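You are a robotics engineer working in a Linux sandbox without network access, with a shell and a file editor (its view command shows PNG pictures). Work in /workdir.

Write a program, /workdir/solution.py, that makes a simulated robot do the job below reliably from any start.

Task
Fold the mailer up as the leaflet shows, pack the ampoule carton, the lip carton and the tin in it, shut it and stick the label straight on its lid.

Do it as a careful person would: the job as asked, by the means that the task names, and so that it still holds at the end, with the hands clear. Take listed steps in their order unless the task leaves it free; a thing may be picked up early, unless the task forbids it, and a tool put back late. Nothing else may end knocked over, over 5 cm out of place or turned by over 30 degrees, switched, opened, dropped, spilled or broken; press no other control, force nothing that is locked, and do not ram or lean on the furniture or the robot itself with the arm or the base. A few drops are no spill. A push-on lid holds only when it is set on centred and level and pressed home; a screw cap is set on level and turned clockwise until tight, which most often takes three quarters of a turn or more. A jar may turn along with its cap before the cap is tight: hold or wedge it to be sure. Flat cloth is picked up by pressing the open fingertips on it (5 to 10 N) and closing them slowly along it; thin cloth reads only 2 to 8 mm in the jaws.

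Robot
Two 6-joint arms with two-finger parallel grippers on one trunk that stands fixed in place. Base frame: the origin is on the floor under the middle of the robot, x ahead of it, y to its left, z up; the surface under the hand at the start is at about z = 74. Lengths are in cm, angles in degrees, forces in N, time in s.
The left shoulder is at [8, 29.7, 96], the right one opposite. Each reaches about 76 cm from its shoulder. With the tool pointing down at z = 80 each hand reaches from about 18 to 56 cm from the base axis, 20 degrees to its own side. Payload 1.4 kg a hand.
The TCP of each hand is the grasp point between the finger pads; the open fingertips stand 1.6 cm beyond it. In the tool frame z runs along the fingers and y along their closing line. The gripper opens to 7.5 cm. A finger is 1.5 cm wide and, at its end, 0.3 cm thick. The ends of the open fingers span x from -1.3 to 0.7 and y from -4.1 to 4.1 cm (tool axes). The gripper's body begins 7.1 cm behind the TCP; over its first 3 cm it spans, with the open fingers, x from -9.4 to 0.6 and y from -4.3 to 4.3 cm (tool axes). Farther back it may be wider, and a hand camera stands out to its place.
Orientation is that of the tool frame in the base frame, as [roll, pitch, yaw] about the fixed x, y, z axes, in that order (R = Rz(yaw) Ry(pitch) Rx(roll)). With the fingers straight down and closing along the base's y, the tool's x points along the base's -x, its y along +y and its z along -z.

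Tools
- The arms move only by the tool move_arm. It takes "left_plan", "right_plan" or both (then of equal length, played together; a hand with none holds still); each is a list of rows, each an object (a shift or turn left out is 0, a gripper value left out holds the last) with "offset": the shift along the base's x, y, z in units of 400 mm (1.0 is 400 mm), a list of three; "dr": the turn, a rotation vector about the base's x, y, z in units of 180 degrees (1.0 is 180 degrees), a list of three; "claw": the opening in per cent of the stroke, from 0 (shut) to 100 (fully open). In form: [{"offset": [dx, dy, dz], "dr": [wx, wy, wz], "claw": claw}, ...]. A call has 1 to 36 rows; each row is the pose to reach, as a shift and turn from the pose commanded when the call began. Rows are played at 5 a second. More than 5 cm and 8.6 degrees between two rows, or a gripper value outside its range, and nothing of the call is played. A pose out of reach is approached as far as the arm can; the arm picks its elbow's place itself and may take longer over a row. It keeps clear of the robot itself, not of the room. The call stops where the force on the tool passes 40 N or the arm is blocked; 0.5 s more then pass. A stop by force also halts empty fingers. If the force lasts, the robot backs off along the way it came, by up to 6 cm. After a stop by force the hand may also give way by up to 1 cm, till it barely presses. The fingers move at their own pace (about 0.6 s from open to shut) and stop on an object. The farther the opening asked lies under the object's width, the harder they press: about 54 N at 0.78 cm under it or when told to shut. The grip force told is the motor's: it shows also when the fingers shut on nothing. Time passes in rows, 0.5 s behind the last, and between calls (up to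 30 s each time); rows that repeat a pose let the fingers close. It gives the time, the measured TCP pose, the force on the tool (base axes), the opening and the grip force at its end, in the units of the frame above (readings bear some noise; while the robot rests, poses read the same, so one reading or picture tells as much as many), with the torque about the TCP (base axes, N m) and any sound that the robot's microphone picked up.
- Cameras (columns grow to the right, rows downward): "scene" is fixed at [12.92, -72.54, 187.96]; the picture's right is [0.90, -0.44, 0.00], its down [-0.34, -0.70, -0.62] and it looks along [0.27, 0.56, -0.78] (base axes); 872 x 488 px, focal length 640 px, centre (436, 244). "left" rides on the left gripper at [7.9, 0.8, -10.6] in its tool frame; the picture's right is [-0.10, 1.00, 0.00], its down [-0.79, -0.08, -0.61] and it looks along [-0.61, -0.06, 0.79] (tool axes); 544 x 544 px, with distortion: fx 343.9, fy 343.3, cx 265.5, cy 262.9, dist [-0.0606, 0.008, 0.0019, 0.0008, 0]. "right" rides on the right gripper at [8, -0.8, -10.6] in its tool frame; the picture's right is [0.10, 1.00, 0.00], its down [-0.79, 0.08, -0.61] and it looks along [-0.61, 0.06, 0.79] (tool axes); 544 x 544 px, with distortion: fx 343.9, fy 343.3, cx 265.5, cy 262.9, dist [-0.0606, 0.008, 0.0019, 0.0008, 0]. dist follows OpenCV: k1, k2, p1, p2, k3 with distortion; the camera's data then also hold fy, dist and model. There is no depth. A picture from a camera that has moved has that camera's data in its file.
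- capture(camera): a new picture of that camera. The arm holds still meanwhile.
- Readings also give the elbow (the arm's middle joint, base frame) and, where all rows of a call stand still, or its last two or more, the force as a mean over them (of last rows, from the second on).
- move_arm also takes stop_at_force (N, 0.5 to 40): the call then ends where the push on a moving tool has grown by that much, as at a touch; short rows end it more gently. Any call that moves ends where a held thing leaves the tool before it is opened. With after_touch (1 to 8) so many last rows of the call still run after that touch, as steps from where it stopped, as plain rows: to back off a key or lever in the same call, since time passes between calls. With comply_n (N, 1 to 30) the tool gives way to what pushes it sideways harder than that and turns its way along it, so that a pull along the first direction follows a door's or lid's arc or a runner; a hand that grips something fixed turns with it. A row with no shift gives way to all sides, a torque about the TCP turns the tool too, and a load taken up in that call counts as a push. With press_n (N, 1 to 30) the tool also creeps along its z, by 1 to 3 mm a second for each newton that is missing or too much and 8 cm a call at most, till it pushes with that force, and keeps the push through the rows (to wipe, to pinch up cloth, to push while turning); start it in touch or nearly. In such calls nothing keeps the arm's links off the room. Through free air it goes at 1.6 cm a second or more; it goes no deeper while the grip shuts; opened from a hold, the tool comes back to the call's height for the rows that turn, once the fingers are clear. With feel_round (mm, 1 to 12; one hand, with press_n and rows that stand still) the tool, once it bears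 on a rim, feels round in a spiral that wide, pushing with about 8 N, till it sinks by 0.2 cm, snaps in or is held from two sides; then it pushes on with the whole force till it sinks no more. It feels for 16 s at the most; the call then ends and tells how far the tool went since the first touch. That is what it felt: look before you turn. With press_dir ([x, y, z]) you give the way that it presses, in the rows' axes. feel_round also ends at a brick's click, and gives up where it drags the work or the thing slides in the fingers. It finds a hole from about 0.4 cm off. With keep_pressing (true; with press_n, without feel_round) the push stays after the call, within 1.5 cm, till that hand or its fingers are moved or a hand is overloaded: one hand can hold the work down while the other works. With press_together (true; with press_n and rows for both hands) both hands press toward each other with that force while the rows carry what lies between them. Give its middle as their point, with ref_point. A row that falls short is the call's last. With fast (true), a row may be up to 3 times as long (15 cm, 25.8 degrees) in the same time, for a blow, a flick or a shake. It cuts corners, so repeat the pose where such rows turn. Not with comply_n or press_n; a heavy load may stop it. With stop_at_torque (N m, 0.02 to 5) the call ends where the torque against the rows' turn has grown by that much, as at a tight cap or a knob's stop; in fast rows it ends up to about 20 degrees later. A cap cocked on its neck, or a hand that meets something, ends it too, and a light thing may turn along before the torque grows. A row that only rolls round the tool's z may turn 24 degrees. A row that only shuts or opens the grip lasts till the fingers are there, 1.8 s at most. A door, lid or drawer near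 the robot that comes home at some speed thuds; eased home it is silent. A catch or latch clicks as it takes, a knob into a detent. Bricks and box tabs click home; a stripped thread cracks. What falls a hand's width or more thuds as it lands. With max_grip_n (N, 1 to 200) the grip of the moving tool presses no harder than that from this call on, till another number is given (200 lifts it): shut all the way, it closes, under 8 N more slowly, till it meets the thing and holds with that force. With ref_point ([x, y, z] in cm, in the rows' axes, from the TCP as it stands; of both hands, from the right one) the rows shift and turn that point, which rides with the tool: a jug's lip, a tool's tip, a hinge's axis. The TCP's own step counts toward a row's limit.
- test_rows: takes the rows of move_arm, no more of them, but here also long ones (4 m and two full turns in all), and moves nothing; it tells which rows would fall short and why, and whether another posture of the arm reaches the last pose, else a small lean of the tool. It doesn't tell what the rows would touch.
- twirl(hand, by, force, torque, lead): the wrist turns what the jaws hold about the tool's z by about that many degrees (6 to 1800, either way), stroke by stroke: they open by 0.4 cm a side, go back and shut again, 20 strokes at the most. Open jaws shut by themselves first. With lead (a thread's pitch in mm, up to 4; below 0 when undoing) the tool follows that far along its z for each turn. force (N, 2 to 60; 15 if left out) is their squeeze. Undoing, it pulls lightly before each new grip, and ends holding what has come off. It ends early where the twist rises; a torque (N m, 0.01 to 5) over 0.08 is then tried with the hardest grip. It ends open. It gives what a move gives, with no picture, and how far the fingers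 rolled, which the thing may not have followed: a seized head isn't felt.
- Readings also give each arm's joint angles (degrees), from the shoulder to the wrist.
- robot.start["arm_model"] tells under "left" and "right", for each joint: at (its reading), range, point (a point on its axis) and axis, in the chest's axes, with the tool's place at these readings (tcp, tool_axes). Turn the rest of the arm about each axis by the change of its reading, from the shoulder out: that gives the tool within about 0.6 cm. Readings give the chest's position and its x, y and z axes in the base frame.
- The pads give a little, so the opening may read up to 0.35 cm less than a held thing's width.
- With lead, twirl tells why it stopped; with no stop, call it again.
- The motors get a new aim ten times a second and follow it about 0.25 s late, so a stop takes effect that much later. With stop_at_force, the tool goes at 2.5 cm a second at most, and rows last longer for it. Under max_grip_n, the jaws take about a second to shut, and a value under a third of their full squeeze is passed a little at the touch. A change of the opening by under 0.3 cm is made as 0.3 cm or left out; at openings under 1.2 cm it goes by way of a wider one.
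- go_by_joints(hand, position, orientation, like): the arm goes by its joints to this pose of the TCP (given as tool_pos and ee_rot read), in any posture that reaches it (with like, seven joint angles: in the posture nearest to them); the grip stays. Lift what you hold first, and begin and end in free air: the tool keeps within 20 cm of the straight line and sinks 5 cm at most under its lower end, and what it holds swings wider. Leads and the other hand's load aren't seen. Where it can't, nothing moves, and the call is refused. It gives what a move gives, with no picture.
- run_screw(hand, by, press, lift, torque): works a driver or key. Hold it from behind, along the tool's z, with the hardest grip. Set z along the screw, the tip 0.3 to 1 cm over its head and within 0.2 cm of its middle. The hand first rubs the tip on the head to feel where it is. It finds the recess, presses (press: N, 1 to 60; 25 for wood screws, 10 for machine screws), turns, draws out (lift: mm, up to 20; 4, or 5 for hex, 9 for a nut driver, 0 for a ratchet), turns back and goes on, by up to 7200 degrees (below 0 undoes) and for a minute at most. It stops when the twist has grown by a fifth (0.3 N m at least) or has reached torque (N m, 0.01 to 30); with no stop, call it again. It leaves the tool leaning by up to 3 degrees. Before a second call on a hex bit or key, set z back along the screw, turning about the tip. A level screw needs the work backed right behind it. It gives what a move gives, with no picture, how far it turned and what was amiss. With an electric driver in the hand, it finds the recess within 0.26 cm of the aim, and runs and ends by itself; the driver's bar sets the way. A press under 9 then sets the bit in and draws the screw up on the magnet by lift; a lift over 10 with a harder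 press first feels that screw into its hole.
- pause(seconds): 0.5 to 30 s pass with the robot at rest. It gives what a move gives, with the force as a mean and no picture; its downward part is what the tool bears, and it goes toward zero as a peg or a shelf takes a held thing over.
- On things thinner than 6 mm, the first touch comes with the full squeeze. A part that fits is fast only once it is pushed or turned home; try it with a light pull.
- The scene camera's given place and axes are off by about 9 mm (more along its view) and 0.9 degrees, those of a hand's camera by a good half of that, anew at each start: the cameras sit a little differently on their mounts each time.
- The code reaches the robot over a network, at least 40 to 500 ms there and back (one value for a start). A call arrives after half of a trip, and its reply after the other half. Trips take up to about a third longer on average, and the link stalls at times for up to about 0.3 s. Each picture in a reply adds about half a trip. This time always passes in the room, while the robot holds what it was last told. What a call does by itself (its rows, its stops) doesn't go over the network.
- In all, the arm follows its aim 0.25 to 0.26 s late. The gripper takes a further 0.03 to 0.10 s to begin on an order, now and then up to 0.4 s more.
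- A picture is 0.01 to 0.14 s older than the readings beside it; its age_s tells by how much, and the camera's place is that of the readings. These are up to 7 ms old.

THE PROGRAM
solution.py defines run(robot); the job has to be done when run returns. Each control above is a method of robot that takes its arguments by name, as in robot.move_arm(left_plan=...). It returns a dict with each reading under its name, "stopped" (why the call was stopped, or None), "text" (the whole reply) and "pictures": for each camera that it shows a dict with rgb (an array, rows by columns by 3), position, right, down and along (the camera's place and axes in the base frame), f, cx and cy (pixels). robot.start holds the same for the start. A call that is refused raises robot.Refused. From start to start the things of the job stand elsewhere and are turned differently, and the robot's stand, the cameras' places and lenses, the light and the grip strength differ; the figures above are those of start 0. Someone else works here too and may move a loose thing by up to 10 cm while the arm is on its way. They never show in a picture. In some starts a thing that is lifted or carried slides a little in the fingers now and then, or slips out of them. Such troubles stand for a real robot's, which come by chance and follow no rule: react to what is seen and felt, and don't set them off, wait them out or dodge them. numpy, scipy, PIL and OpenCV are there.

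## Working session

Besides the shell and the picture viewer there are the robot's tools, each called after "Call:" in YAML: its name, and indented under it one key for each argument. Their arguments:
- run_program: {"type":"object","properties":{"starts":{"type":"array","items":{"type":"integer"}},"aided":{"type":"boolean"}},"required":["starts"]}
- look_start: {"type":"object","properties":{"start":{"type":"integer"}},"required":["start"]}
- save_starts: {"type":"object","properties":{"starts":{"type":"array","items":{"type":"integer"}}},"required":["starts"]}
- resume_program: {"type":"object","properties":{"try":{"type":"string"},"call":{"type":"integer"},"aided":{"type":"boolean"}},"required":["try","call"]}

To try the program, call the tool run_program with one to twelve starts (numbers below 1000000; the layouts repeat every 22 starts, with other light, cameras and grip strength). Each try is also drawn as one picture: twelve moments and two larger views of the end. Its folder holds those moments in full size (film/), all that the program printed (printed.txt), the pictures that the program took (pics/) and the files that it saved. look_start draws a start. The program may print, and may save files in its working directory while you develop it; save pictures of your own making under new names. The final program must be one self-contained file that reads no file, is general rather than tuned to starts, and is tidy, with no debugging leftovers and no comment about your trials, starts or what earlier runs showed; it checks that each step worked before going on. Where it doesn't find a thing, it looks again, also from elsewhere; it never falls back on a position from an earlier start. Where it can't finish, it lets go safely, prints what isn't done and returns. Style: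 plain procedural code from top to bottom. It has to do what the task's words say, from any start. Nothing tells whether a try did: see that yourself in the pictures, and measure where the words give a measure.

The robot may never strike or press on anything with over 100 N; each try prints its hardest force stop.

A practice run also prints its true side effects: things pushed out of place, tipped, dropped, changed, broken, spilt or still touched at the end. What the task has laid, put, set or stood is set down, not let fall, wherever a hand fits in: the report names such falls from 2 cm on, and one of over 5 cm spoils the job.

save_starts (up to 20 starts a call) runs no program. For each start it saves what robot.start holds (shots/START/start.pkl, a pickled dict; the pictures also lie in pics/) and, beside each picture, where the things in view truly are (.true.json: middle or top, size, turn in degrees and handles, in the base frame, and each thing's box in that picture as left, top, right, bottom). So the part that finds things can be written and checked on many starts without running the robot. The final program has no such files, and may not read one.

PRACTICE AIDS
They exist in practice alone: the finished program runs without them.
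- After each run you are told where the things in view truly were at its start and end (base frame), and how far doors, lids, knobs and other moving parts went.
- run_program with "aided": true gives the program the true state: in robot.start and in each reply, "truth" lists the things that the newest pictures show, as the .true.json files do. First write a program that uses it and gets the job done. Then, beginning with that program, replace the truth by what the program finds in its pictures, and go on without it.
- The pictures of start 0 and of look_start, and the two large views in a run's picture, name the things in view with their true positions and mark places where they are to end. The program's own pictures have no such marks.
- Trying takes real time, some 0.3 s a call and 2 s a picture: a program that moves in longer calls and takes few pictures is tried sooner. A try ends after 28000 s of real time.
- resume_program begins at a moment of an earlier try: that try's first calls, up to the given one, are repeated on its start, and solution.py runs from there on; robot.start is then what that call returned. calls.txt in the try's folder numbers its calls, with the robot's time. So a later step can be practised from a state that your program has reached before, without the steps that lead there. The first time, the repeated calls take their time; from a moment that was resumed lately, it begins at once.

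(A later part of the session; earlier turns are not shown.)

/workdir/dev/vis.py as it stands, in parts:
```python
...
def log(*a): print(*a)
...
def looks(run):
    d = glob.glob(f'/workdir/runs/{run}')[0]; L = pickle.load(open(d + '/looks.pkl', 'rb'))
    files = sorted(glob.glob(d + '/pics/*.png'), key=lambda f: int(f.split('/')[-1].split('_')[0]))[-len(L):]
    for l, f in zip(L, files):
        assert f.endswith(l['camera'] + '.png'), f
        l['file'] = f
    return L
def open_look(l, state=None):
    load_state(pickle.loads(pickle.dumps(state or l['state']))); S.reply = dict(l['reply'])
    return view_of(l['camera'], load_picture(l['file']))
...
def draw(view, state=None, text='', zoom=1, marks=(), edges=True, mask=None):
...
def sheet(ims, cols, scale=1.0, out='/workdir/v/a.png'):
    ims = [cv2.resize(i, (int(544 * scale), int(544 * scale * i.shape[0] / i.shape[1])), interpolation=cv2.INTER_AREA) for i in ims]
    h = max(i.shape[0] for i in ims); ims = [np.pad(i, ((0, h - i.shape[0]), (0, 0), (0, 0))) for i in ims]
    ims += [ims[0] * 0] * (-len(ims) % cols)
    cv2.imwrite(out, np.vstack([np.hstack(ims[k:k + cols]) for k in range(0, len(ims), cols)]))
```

```bash
cd /workdir; grep -E "^==|PRINT|TEXT|choose|TRAVEL|BAD|sight|plan|label|END" runs/072_start13/log.txt | grep -v "^#" | cut -c1-230
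```

```text
   label True [ 45.61 -43.41 -94.11] [ 46.1 -43.4 -93. ]
== 012_fold_front_wall t=21.2
== 040_fold_front_ear_right t=86.8
== 065_fold_front_ear_left t=124.7
== 090_fold_back_ear_right t=161.5
== 112_fold_back_ear_left t=207.6
== 134_build_left_wall t=251.6
   TEXT stopped in row 4 (right hand): the force on the tool passed its limit at 40 N (the readings are from after the stop); the commanded pose is now the measured one [] [0.1, 0.7, -0.7] [-1.3, 0.3, 3.3]
   TEXT  ['heard: click, click'] [-2.3, 1.8, 25.0] [2.2, -0.6, 6.4]
== 202_build_right_wall t=384.1
   TEXT  ['heard: click, click'] [0.7, -0.8, 9.9] [-2.6, 2.6, 23.3]
   label True [ 45.59 -43.41 -94.29] [ 46.1 -43.4 -93. ]
   sight ampoule carton 6 (array([ 53.53,  29.3 , 182.35]), 0.4) (array([ 54.1,  29.3, -88. ]), 75.2) in -19.8
== 266_take_good_ampoule_carton t=510.5
  plan ampoule carton ('left', (25, 0), 180, 0) take 0.0 lay [  6.41 -10.    12.  ]
   sight ampoule carton 1 (array([53.32, 29.38,  2.38]), 0.4) (array([ 54.1,  29.3, -88. ]), 75.2) in -19.6
== 274_lay_good_left_ampoule_carton t=533.2
   sight ampoule carton 1 (array([38.89,  3.09, 89.08]), 0.3) (array([ 39.2,   3.1, 179. ]), 75.1) in 1.3
   sight lip carton 6 (array([35.88, 29.1 , 92.39]), 0.4) (array([ 36.1,  29.2, -88. ]), 75.2) in -21.9
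== 282_take_good_lip_carton t=550.3
  plan lip carton ('left', (15, 0), 0, 0) take 0.0 lay [  4.55 -10.    12.  ]
   sight lip carton 1 (array([35.42, 29.46, 92.73]), 0.4) (array([ 36.1,  29.2, -88. ]), 75.2) in -22.3
== 289_lay_good_left_lip_carton t=572.0
   sight lip carton 1 (array([39.09,  4.17, 89.39]), 1.9000000000000001) (array([39.3,  4.4, 90. ]), 76.7) in 2.0
   sight tin 6 (array([ 43.03,  29.13, 128.32]), 0.4) (array([ 43.4,  29.2, -90. ]), 75.2) in -19.0
== 308_take_good_tin t=610.1
  plan tin ('left', (35, 0), 150, 0) take 0.0 lay [ 0. 90.  0.]
   sight tin 1 (array([42.85, 28.92, 39.01]), 0.4) (array([ 43.4,  29.2, -90. ]), 75.2) in -22.8
== 315_lay_good_left_tin t=626.5
   sight tin 1 None (array([39.2,  0.4, -9. ]), 78.3) 
PRINT Trying again, as the tin is not seen to lie well in the box.
   label True [ 45.61 -43.37 -94.19] [ 46.1 -43.4 -93. ]
   sight tin 6 (array([ 39.53,  -0.22, -27.03]), 3.5) (array([39.2,  0.4, -9. ]), 78.3) in 2.2
== 338_fold_lid_flaps t=668.4
== 393_shut_lid t=750.8
  choose hold_side_wall l {'forward': 34, 'lean': 5} cost 22.8 margin 41 q3 125 strain 12 room -0.2 (0.1s) cloud -0.2 ball 43 row 3/7 at [-8. -4.  8.] table 6.6 beam 4.3 arm 26.1
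== 412_fold_lid_flaps t=799.4
PRINT Trying again, as the left hand finds no posture for its work.
   label True [ 45.54 -43.34 -94.4 ] [ 46.1 -43.4 -93. ]
== 426_fold_lid_flaps t=824.6
PRINT Trying again, as the left hand finds no posture for its work.
   label True [ 45.54 -43.51 -94.11] [ 46.1 -43.4 -93. ]
== 439_fold_lid_flaps t=859.9
PRINT Trying again, as the left hand finds no posture for its work.
   label True [ 45.53 -43.42 -94.24] [ 46.1 -43.4 -93. ]
== 452_take_label t=894.4
   label True [ 45.64 -43.36 -93.81] [ 46.1 -43.4 -93. ]
== 459_lay_label t=924.5
   in hand Hold(yaw=20, spin=-90, u=np.float64(0.5814342436536368), v=np.float64(-2.7)) None {'name': 'label', 'centre': [42.6, -2.8, 86.0], 'size': [6.0, 8.0, 0.0], 'yaw': -87.0, 'tilt': 36, 'foot_top_z': [83.7, 88.3]}
PRINT Trying again, as the label is not in the hand.
   label False [ 45.64 -43.36 -93.81] [ 40.2 -14.6  91. ]
== 476_take_label t=963.1
   label False [ 45.64 -43.36 -93.81] [ 39.3 -47.1   1. ]
PRINT Trying again, as the label is no longer where it was.
   label False [ 45.64 -43.36 -93.81] [ 40.  -14.8  91. ]
== 493_take_label t=997.8
   label False [ 45.64 -43.36 -93.81] [ 39.5 -47.1   1. ]
PRINT Trying again, as the label is no longer where it was.
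   label False [ 45.64 -43.36 -93.81] [ 40.  -14.7  91. ]
== 510_take_label t=1032.6
   label False [ 45.64 -43.36 -93.81] [ 39.4 -47.2   1. ]
PRINT Stopped, as the label is no longer where it was. Not done: sticking the label on.
END 1052.5 41.8,-1.1,-88 t0 lfe:90 liw:93 low:90 lwT:87 rfe:90 riw:90 rlW:103 row:90 rwT:90 {'ampoule carton': ([42.3, -1.1, 75.1], 171.0), 'lip carton': ([42.6, 0.2, 76.7], 82.0), 'tin': ([42.0, -0.7, 78.3], -8.0), 'label': ([30.
```

```bash
cd /workdir && awk '/== 338_fold_lid/,/== 426_/' runs/072_start13/log.txt | grep -v -E "lead_round" | cut -c1-210
```

```text
== 338_fold_lid_flaps t=668.4
#341 cap l 39.0,0.2,-90 t0 lbe:90 lfe:90 liw:91 low:90 lwT:88
   fit l ok sh 0.76 st 0.05 n590 cam 0.0 0.2 M 38.6 0.3 -90 (d -0.4 0.1 0.5)
#342 hold_lid l tip 7.0 6.0 11.8 err -0.2 0.1 -0.1 F 2 -0 2 g4.5 | 39.0,0.2,-90 t0 bw:90 lbe:90 lfe:90 liw:91 low:90 lwT:88
#343 pinch l tip 7.0 6.0 11.9 err -0.2 0.0 -0.1 F 1 1 4 g0.22 | 39.2,0.1,-89 t0 bw:90 lbe:90 lfe:90 liw:92 low:90 lwT:88
#344 hold_lid l tip 7.0 5.9 12.0 err -0.2 0.1 0.0 F 1 5 -1 g0.22 | 39.2,0.1,-89 t0 bw:90 lbe:90 lfe:90 liw:92 low:90 lwT:88
#346 cap r 39.2,0.1,-89 t0 bw:90 lbe:90 lfe:90 liw:92 low:90 lwT:88
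   fit r ok sh 0.75 st 0.02 n227 cam 0.0 0.0 M 39.1 0.7 -89 (d -0.1 0.6 -0.4)
#347 pinch_fold r tip 0.9 9.9 22.2 err -0.1 -0.3 -0.1 F 2 -2 1 g2.75 | 39.2,0.1,-89 t0 bw:90 lbe:90 lfe:90 liw:92 low:90 lwT:88
#357 pinch_fold r tip 0.4 3.5 18.0 err -0.6 -0.3 0.6 F 1 -0 -0 g6.16 | 39.1,-0.1,-90 t0 bw:90 lbe:90 lfe:90 liw:92 low:90 lwT:88 tf:96
#358 fold_lid_flaps r tip 6.1 4.3 25.4 err -0.0 -0.2 -0.2 F -1 -0 -2 g4.56 | 39.1,0.0,-90 t0 bw:90 lbe:90 lfe:90 liw:92 low:90 lwT:88 tf:64
#359 cap r 39.1,0.0,-90 t0 bw:90 lbe:90 lfe:90 liw:92 low:90 lwT:88 tf:64
   fit r ok sh 0.71 st 0.00 n317 cam 0.0 0.0 M 38.9 0.4 -91 (d -0.2 0.4 -0.8) tf:63/64
#361 cap r 39.1,0.0,-90 t0 bw:90 lbe:90 lfe:90 liw:92 low:90 lwT:88 tf:64
   fit r ok sh 0.73 st 0.01 n433 cam 0.0 0.1 M 38.8 -0.1 -90 (d -0.3 -0.1 -0.0)
#362 pinch_fold r tip 12.3 9.5 11.9 err -0.2 -0.1 -0.2 F 2 5 -0 g2.76 | 39.1,0.0,-90 t0 lbe:90 liw:92 low:90 lwT:88 rbe:90 rwT:90 tf:64
#373 pinch_fold r tip 7.0 4.4 11.8 err 0.3 -0.2 -0.4 F 3 5 -1 g2.72 | 39.0,0.1,-90 t0 lbe:90 liw:92 lwT:88 rbe:90 riw:90 rlW:129 row:90 rwT:90
#374 pinch_fold r tip 7.0 5.4 11.7 err 0.3 -0.2 -0.4 F 1 -0 0 g0.43 | 39.0,0.2,-90 t0 lbe:90 liw:92 lwT:88 rbe:90 riw:90 rlW:172 row:90 rwT:90
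#375 fold_lid_flaps l tip 7.7 5.7 11.9 err 0.0 0.1 -0.0 F -0 -1 -0 g3.52 | 39.3,0.4,-92 t0 lbe:90 liw:92 lwT:88 rbe:90 riw:90 rlW:172 row:90 rwT:90
#376 fold_lid_flaps l tip 16.1 5.5 16.4 err 0.0 0.0 0.0 F -2 -7 -1 g3.52 | 39.3,0.4,-92 t0 bw:90 rbe:90 rfe:90 riw:90 rlW:172 row:90 rwT:90 tf:64
#378 cap l 39.3,0.4,-92 t0 bw:90 rbe:90 rfe:90 riw:90 rlW:172 row:90 rwT:90 tf:64
   fit l ok sh 0.72 st 0.01 n336 cam 0.1 0.1 M 38.8 0.3 -92 (d -0.5 -0.1 0.3)
#379 pinch_fold l tip 12.3 9.7 12.0 err -0.2 0.0 -0.1 F 1 4 -1 g2.82 | 39.3,0.4,-92 t0 lbe:90 lwT:88 rbe:90 riw:90 rlW:172 row:90 rwT:90 tf:64
#390 pinch_fold l tip 7.0 4.7 12.0 err 0.3 0.2 -0.2 F 4 5 -2 g2.66 | 39.3,0.7,-93 t0 lbe:90 liw:92 llW:138 low:90 lwT:88 rbe:90 riw:90 rlW:172 rwT:90
#391 pinch_fold l tip 7.0 5.6 11.8 err 0.3 -0.0 -0.4 F 1 -2 2 g0.58 | 39.2,0.6,-92 t0 lbe:90 liw:92 llW:172 lwT:88 rbe:90 riw:90 rlW:172 row:90 rwT:90
#392 fold_lid_flaps l tip 16.4 4.3 14.7 err 0.1 -0.1 -0.3 F -3 -5 -0 g4.7 | 39.2,0.7,-92 t0 llW:93 lwT:88 rbe:90 rfe:90 riw:90 rlW:172 row:90 rwT:90 tf:64
#393 cap l 39.2,0.7,-92 t0 llW:93 lwT:88 rbe:90 rfe:90 riw:90 rlW:172 row:90 rwT:90 tf:64
   fit l ok sh 0.70 st 0.01 n370 cam 0.0 0.1 M 38.9 0.7 -91 (d -0.3 -0.0 0.8) lW:91/93
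== 393_shut_lid t=750.8
#395 cap l 39.2,0.7,-92 t0 bw:90 llW:93 rbe:90 rfe:90 riw:90 rlW:172 row:90 rwT:90 tf:64
   fit l ok sh 0.78 st 0.01 n264 cam 0.1 0.1 M 38.9 0.7 -93 (d -0.3 -0.0 -0.8)
#396 shut_lid l tip 1.9 4.5 17.7 err -0.1 -0.4 -1.0 F -1 1 4 g5.3 | 39.3,0.7,-92 t0 bw:90 llW:93 rbe:90 rfe:90 riw:90 rlW:172 row:90 rwT:90 tf:92
#397 shut_lid r tip 16.9 4.9 14.8 err -0.0 -0.2 -0.2 F -2 -5 1 g4.73 | 39.3,0.7,-93 t0 bw:90 llW:93 lwT:88 rbe:90 riw:90 rlW:104 row:90 rwT:90 tf:91
#399 shut_lid l tip 2.4 -3.7 7.3 err 0.4 -4.4 0.3 F -2 -6 20 g4.44 | 39.4,0.7,-93 t0 bw:91 fw:89 lbe:90 lfe:90 liw:92 llW:93 low:90 lwT:88 l:92 tf:88
#400 shut_lid l tip 1.9 0.5 14.8 err -0.1 -0.2 -0.2 F -0 0 -2 g4.54 | 41.0,0.2,-94 t0 bw:91 fw:89 liw:92 llW:93 lwT:88 l:92 rbe:90 row:90 rwT:90 tf:88
#401 cap l 41.0,0.2,-94 t0 bw:91 fw:89 liw:92 llW:93 lwT:88 l:92 rbe:90 row:90 rwT:90 tf:88
   fit l ok sh 0.76 st 0.01 n351 cam 0.0 0.1 M 40.4 1.1 -94 (d -0.6 0.9 0.4) l:86/92 tf:91/88 lW:95/93 rW:29/104
  choose hold_side_wall l {'forward': 34, 'lean': 5} cost 22.8 margin 41 q3 125 strain 12 room -0.2 (0.1s) cloud -0.2 ball 43 row 3/7 at [-8. -4.  8.] table 6.6 beam 4.3 arm 26.1
#404 cap l 41.0,0.2,-94 t0 bw:91 fw:89 lbe:90 lfe:90 liw:92 llW:93 low:90 lwT:88 l:92 tf:88
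   fit l ok sh 0.70 st 0.01 n793 cam 0.1 0.1 M 40.8 0.6 -94 (d -0.2 0.4 0.1) rW:29/104
#405 hold_side_wall l tip 8.1 2.9 6.4 err -1.8 3.4 3.6 F 1 -2 12 g3.34 | 43.6,-1.8,-99 t0 bw:91 fw:89 lbe:90 lfe:90 liw:92 llW:93 low:90 lwT:88 l:92 tf:88
#406 pinch l tip 7.8 3.1 6.6 err -2.2 3.6 3.8 F 3 -3 12 g0.76 | 43.8,-2.0,-99 t0 bw:91 fw:89 lbe:90 lfe:90 liw:92 llW:93 low:90 lwT:88 l:92 tf:88
#407 hold_side_wall l tip 7.6 2.7 6.2 err -2.3 3.2 3.4 F 1 -3 22 g0.82 | 43.8,-2.0,-99 t0 bw:91 fw:89 lbe:90 lfe:90 liw:93 llW:93 low:90 lwT:88 l:92 tf:88
#408 slide_box l tip 7.3 1.2 6.7 err -1.8 4.6 3.9 F -1 7 7 g0.82 | 43.0,-1.9,-94 t0 bw:91 fw:89 lbe:90 lfe:90 liw:93 llW:93 low:90 lwT:88 l:92 tf:88
#409 release l tip 7.9 4.1 6.8 err -2.1 4.6 4.0 F 2 1 2 g0.82 | 43.0,-1.9,-94 t0 bw:91 fw:89 lbe:90 lfe:90 liw:93 llW:93 low:90 lwT:88 l:91 tf:88
#410 release l tip 8.1 3.8 6.6 err -1.8 4.3 3.8 F 1 4 5 g3.0 | 42.9,-2.6,-93 t0 bw:91 fw:89 lbe:90 lfe:90 liw:93 llW:93 low:90 lwT:87 l:91 tf:88
#411 release l tip 10.1 -0.3 10.0 err 0.2 0.2 0.2 F 1 0 -3 g3.01 | 41.8,-1.1,-88 t0 bw:91 fw:89 lbe:90 lfe:90 liw:93 llW:93 low:90 lwT:87 l:91 tf:88
#412 cap l 41.8,-1.1,-88 t0 bw:91 fw:89 lbe:90 lfe:90 liw:93 llW:93 low:90 lwT:87 l:91 tf:88
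   fit l ok sh 0.70 st 0.03 n886 cam 0.0 0.1 M 41.2 -0.8 -88 (d -0.6 0.3 -0.4) rW:29/104
== 412_fold_lid_flaps t=799.4
PRINT Trying again, as the left hand finds no posture for its work.
#413 back_off l tip 11.1 -2.8 9.9 err 0.1 -0.0 -0.0 F 2 -2 -0 g4.81 | 41.8,-1.1,-88 t0 bw:91 fw:89 lbe:90 lfe:90 liw:93 llW:93 low:90 lwT:87 l:91 tf:88
#413 back_off r tip 25.4 -11.1 20.2 err -0.1 -0.0 -0.0 F 1 -0 -1 g6.53 | 41.8,-1.1,-88 t0 bw:91 fw:89 lbe:90 lfe:90 liw:93 llW:93 low:90 lwT:87 l:91 tf:88
#414 back_off l tip 11.1 -2.8 18.8 err 0.1 0.0 -0.1 F 0 1 -3 g4.81 | 41.8,-1.1,-88 t0 bw:91 fw:89 lbe:90 lfe:90 liw:93 llW:93 low:90 lwT:87 l:91 tf:88
#417 cap l 41.8,-1.1,-88 t0 lfe:90 low:90 lwT:87 rfe:90 riw:90 rlW:103 row:90 rwT:90
#418 cap r 41.8,-1.1,-88 t0 lfe:90 low:90 lwT:87 rfe:90 riw:90 rlW:103 row:90 rwT:90
#421 cap l 41.8,-1.1,-88 t0 lfe:90 liw:93 llW:93 low:90 lwT:87 rfe:90 riw:90 rlW:103 row:90 rwT:90
#422 cap r 41.8,-1.1,-88 t0 lfe:90 liw:93 llW:93 low:90 lwT:87 rfe:90 riw:90 rlW:103 row:90 rwT:90
#425 cap l 41.8,-1.1,-88 t0 lfe:90 liw:93 llW:93 low:90 lwT:87 rfe:90 riw:90 rlW:103 row:90 rwT:90
#426 cap r 41.8,-1.1,-88 t0 lfe:90 liw:93 llW:93 low:90 lwT:87 rfe:90 riw:90 rlW:103 row:90 rwT:90
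   fit l ok sh 0.80 st 0.00 n659 cam 0.1 0.1 M 41.5 -1.1 -88 (d -0.3 -0.0 -0.3) l:87/91 tf:116/88 lW:95/93 rW:90/103
   fit r ok sh 0.78 st 0.00 n649 cam 0.1 0.2 M 41.4 -0.9 -88 (d -0.4 0.2 -0.2) l:90/91 tf:114/88 lW:95/93 rW:90/103
   fit r ok sh 0.76 st 0.00 n296 cam 0.0 0.1 M 41.4 -1.0 -88 (d -0.4 0.1 -0.2) l:91/91 tf:114/88 lW:95/93 rW:90/103
   fit r ok sh 0.80 st 0.00 n287 cam 0.0 0.1 M 41.5 -1.0 -88 (d -0.3 0.1 -0.2) l:93/91 tf:114/88 lW:95/93 rW:90/103
   fit l ok sh 0.82 st 0.00 n235 cam 0.0 0.1 M 41.5 -1.0 -88 (d -0.3 0.1 -0.2) l:85/91 tf:114/88 lW:69/93 rW:90/103
   fit l ok sh 0.78 st 0.01 n197 cam 0.0 0.1 M 41.5 -1.0 -88 (d -0.3 0.1 -0.2) l:85/91 tf:113/88 lW:69/93 rW:90/103
   label True [ 45.54 -43.34 -94.4 ] [ 46.1 -43.4 -93. ]
== 426_fold_lid_flaps t=824.6
```

```bash
cd /workdir && awk '/build_right_wall/{f=1} f' runs/072_start0/log.txt | grep -v -E "lead_round|cap [lr]" | cut -c1-170 | head -48
```

```text
== 215_build_right_wall t=356.2
#217 true_up l tip 10.2 -0.8 10.2 err 0.2 -0.3 -0.3 F 1 -1 -2 g3.28 | 38.6,-3.4,-92 t0 lbe:90 lfe:90 liw:87 low:90 lwT:93 rbe:88 rfe:92
#219 true_up r tip 23.9 -7.1 19.8 err -0.1 0.1 -0.2 F 1 -1 -3 g3.01 | 38.6,-3.4,-92 t0 bw:88 fw:88 lbe:90 lfe:90 liw:87 low:90 lwT:93
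   fit l ok sh 0.36 st 0.00 n490 cam 0.0 0.0 M 39.0 -3.5 -92 (d 0.4 -0.1 0.1)
#221 hold_side_wall l tip 9.9 -0.8 2.2 err -0.0 -0.3 -0.6 F -0 2 2 g3.28 | 38.6,-3.4,-92 t0 bw:88 fw:88 lbe:90 lfe:90 liw:87 low:90 lwT:93
#222 pinch l tip 9.9 -0.8 2.2 err -0.0 -0.3 -0.6 F -0 0 2 g0.86 | 38.7,-3.4,-92 t0 bw:88 fw:88 lbe:90 lfe:90 liw:88 low:90 lwT:93
#223 hold_side_wall l tip 10.0 -0.9 2.1 err 0.0 -0.4 -0.7 F -0 1 12 g0.86 | 38.7,-3.4,-92 t0 bw:88 fw:88 lbe:90 lfe:90 liw:88 low:90 lwT:93
#224 slide_box l tip 16.7 -4.1 2.1 err 0.2 -0.6 -0.7 F -3 3 -2 g0.86 | 35.8,3.3,-90 t0 bw:88 fw:88 lbe:90 lfe:90 liw:88 low:90 lwT:93 rfe:92
#225 release l tip 10.2 -0.9 2.2 err 0.2 -0.4 -0.6 F -1 0 -4 g0.86 | 35.9,3.3,-90 t0 bw:88 fw:88 lbe:90 lfe:90 liw:87 low:90 lwT:93 rfe:92
#226 release l tip 10.1 -0.7 2.4 err 0.1 -0.2 -0.4 F 0 0 -3 g2.97 | 35.9,3.3,-90 t0 bw:88 fw:88 lbe:90 lfe:90 liw:88 low:90 lwT:92 rfe:92
#227 release l tip 10.0 -0.5 9.6 err 0.1 0.0 -0.2 F 1 -1 -3 g2.97 | 35.9,3.3,-90 t0 bw:88 fw:88 lbe:90 lfe:90 liw:88 low:90 lwT:92
   fit l ok sh 0.25 st 0.00 n434 cam 0.0 0.0 M 36.0 3.3 -89 (d 0.1 -0.0 0.7)
   fit l ok sh 0.62 st 0.00 n513 cam 0.0 0.0 M 36.3 3.1 -90 (d 0.4 -0.2 0.0)
#232 hold_down l tip 3.3 -0.3 1.6 err 0.3 -0.3 -0.6 F -2 -1 3 g0.0 | 35.9,3.3,-90 t0 bw:88 fw:88 lbe:90 lfe:90 liw:88 low:90 lwT:92 rfe:92
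#233 hold_down l tip 3.7 -0.8 -0.2 err 0.7 -0.8 -0.5 F 2 -2 30 g0.0 | 35.9,3.3,-90 t0 bw:88 fw:88 lbe:90 lfe:90 liw:88 low:90 lwT:92 rbe:88 rfe:92
#234 pry_up r tip 25.8 -0.0 3.1 err -0.1 -0.0 0.1 F 1 1 2 g0.0 | 35.9,3.3,-90 t0 bw:88 fw:88 lbe:90 lfe:90 liw:88 low:90 lwT:92 rfe:92
   fit r ok sh 0.73 st 0.00 n337 cam 0.1 0.0 M 36.1 3.1 -90 (d 0.2 -0.2 -0.4)
#236 pry r tip 25.8 -0.1 0.0 err -0.1 -0.1 0.1 F 1 -2 10 g0.0 | 35.9,3.3,-90 t0 bw:88 fw:88 lbe:90 lfe:90 liw:88 low:90 lwT:92
   TEXT stopped in row 4 (left hand): the force on the tool passed its limit at 40 N (the readings are from after the stop); the commanded pose is now the measured one []
#238 pry r tip 24.0 -0.1 0.1 err -0.6 -0.1 0.1 F 7 -5 1 g0.0 | 35.9,3.3,-90 t0 bw:88 fw:88 lbe:90 lfe:90 liw:88 low:90 lwT:92
floor 0.01 edge -0.58
#239 pry r tip 21.6 -0.1 5.5 err -0.2 -0.1 0.2 F 6 -0 -0 g0.0 | 35.9,3.3,-90 t0 bw:88 fw:88 lbe:90 lfe:90 liw:88 low:90 lwT:92 riw:34 rwT:17
#240 pry r tip 25.7 -0.0 2.8 err -0.2 -0.0 -0.2 F 1 2 2 g0.0 | 35.9,3.3,-90 t0 bw:88 fw:88 lbe:90 lfe:90 liw:88 low:90 lwT:92 riw:12 rwT:2
   fit r ok sh 0.71 st 0.01 n333 cam 0.0 0.0 M 36.0 3.3 -90 (d 0.1 0.0 -0.1) riw:13/12
#242 lift_side_flap r tip 25.6 0.4 8.1 err -0.5 0.4 0.1 F 1 -1 -3 g0.0 | 35.9,3.3,-90 t0 bw:88 fw:88 lbe:90 lfe:90 liw:88 low:90 lwT:92 riw:12 rwT:2
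PRINT Trying again, as the right hand finds no posture for its work.
#244 back_off l tip 3.4 -0.3 8.2 err -0.0 -0.2 -0.1 F 0 0 2 g0.0 | 35.9,3.3,-90 t0 bw:88 fw:88 lbe:90 lfe:90 liw:88 low:90 lwT:92 riw:12
#244 back_off r tip 25.2 0.4 8.1 err -0.4 -0.0 -0.0 F 1 -2 -0 g0.0 | 35.9,3.3,-90 t0 bw:88 fw:88 lbe:90 lfe:90 liw:88 low:90 lwT:92 riw:12
#245 back_off l tip 3.8 -0.6 16.6 err 0.4 -0.5 -0.7 F -0 -0 -2 g0.0 | 35.9,3.3,-90 t0 liw:88 low:90 lwT:92 riw:12 rwT:2
#246 back_off r tip 25.1 0.6 17.1 err -0.5 0.1 0.0 F -0 0 -2 g0.0 | 35.9,3.3,-90 t0 fw:88 lbe:90 lfe:90 liw:88 low:90 lwT:92
#249 true_up l tip 29.8 -3.0 26.6 err 0.1 -0.0 0.6 F 1 -4 -1 g7.5 | 35.9,3.3,-90 t0 lbe:90 lfe:90 liw:88 low:90 lwT:92 riw:12
#258 true_up r tip 17.9 0.3 21.9 err -0.4 0.2 -0.1 F -2 5 1 g7.48 | 35.9,3.3,-90 t0 lbe:90 lfe:90 liw:88 low:90 lwT:92 rbe:88
   fit l ok sh 0.62 st 0.01 n1140 cam 0.0 0.1 M 35.9 3.2 -90 (d -0.0 -0.1 -0.3) row:1/-0 rwT:-0/2 riw:13/12
   fit r ok sh 0.57 st 0.00 n915 cam 0.1 0.1 M 35.9 3.4 -90 (d -0.0 0.1 -0.3) row:2/-0 rwT:-1/2 riw:12/12
   fit l ok sh 0.65 st 0.01 n710 cam 0.0 0.1 M 35.8 3.4 -90 (d -0.1 0.1 -0.3) row:2/-0 rwT:-2/2 riw:10/12
   fit r ok sh 0.59 st 0.01 n612 cam 0.0 0.0 M 35.8 3.4 -90 (d -0.1 0.1 -0.2) row:7/-0 rwT:-6/2 riw:8/12
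   fit r ok sh 0.53 st 0.02 n388 cam 0.0 0.1 M 35.8 3.3 -90 (d -0.1 -0.0 -0.3) row:5/-0 rwT:-6/2 riw:9/12
   fit l ok sh 0.68 st 0.01 n297 cam 0.0 0.1 M 35.7 3.3 -90 (d -0.2 0.0 -0.1) row:5/-0 rwT:-6/2 riw:9/12
   label True [  50.48  -32.94 -111.15] [  50.7  -33.2 -111. ]
== 260_build_right_wall t=430.6
PRINT Trying again, as the right hand finds no posture for its work.
#261 back_off l tip 11.2 0.5 21.6 err -0.0 -0.0 -0.1 F 2 -3 -3 g7.5 | 35.9,3.3,-90 t0 lbe:90 lfe:90 liw:88 low:90 lwT:92 rbe:88
#261 back_off r tip 18.1 0.3 21.9 err 0.2 -0.2 -0.0 F -1 1 -0 g7.48 | 35.9,3.3,-90 t0 lbe:90 lfe:90 liw:88 low:90 lwT:92 rbe:88
   fit l ok sh 0.59 st 0.01 n1113 cam 0.0 0.1 M 35.9 3.3 -90 (d -0.0 -0.0 -0.4)
   fit r ok sh 0.59 st 0.00 n913 cam 0.1 0.1 M 35.9 3.4 -90 (d -0.0 0.1 -0.4)
   fit l ok sh 0.65 st 0.00 n749 cam 0.0 0.1 M 35.8 3.4 -90 (d -0.1 0.1 -0.4)
   fit r ok sh 0.57 st 0.01 n635 cam 0.0 0.0 M 35.8 3.4 -90 (d -0.1 0.1 -0.3)
   fit r ok sh 0.53 st 0.00 n420 cam 0.1 0.2 M 35.8 3.2 -90 (d -0.1 -0.1 -0.4)
```

```bash
cd /workdir && cat > /tmp/v1.py <<'EOF'
exec(open('/workdir/dev/vis.py').read())
ims=[]
def show(run, pick, mask, text):
    L=looks(run)
    l=pick(L); v=open_look(l); ims.append(draw(v, None, text+' #%d'%l['call'], mask=v.colours[mask], edges=False))
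import re
def after(run, name, k=0):
    txt=open(glob.glob(f'/workdir/runs/{run}')[0]+'/log.txt').read()
    n=int(re.findall(r'== (\d+)_'+name, txt)[0])
    return lambda L: [l for l in L if l['call']>n][k]
show('072_start13', after('072_start13','lay_good_left_tin',1),'tin','tin 13')
show('072_start13', after('072_start13','lay_label',0),'white','label 13')
show('072_start3', after('072_start3','take_good',0),'ampoule carton','amp 3')
show('072_start17', after('072_start17','lay_good_left_tin',1),'tin','tin 17')
show('072_start17', after('072_start17','lay_label',0),'white','label 17')
show('072_start13', after('072_start13','take_good',0),'ampoule carton','amp 13')
sheet(ims,3,0.85)
EOF
python3 /tmp/v1.py
```

```text
(no output)
```

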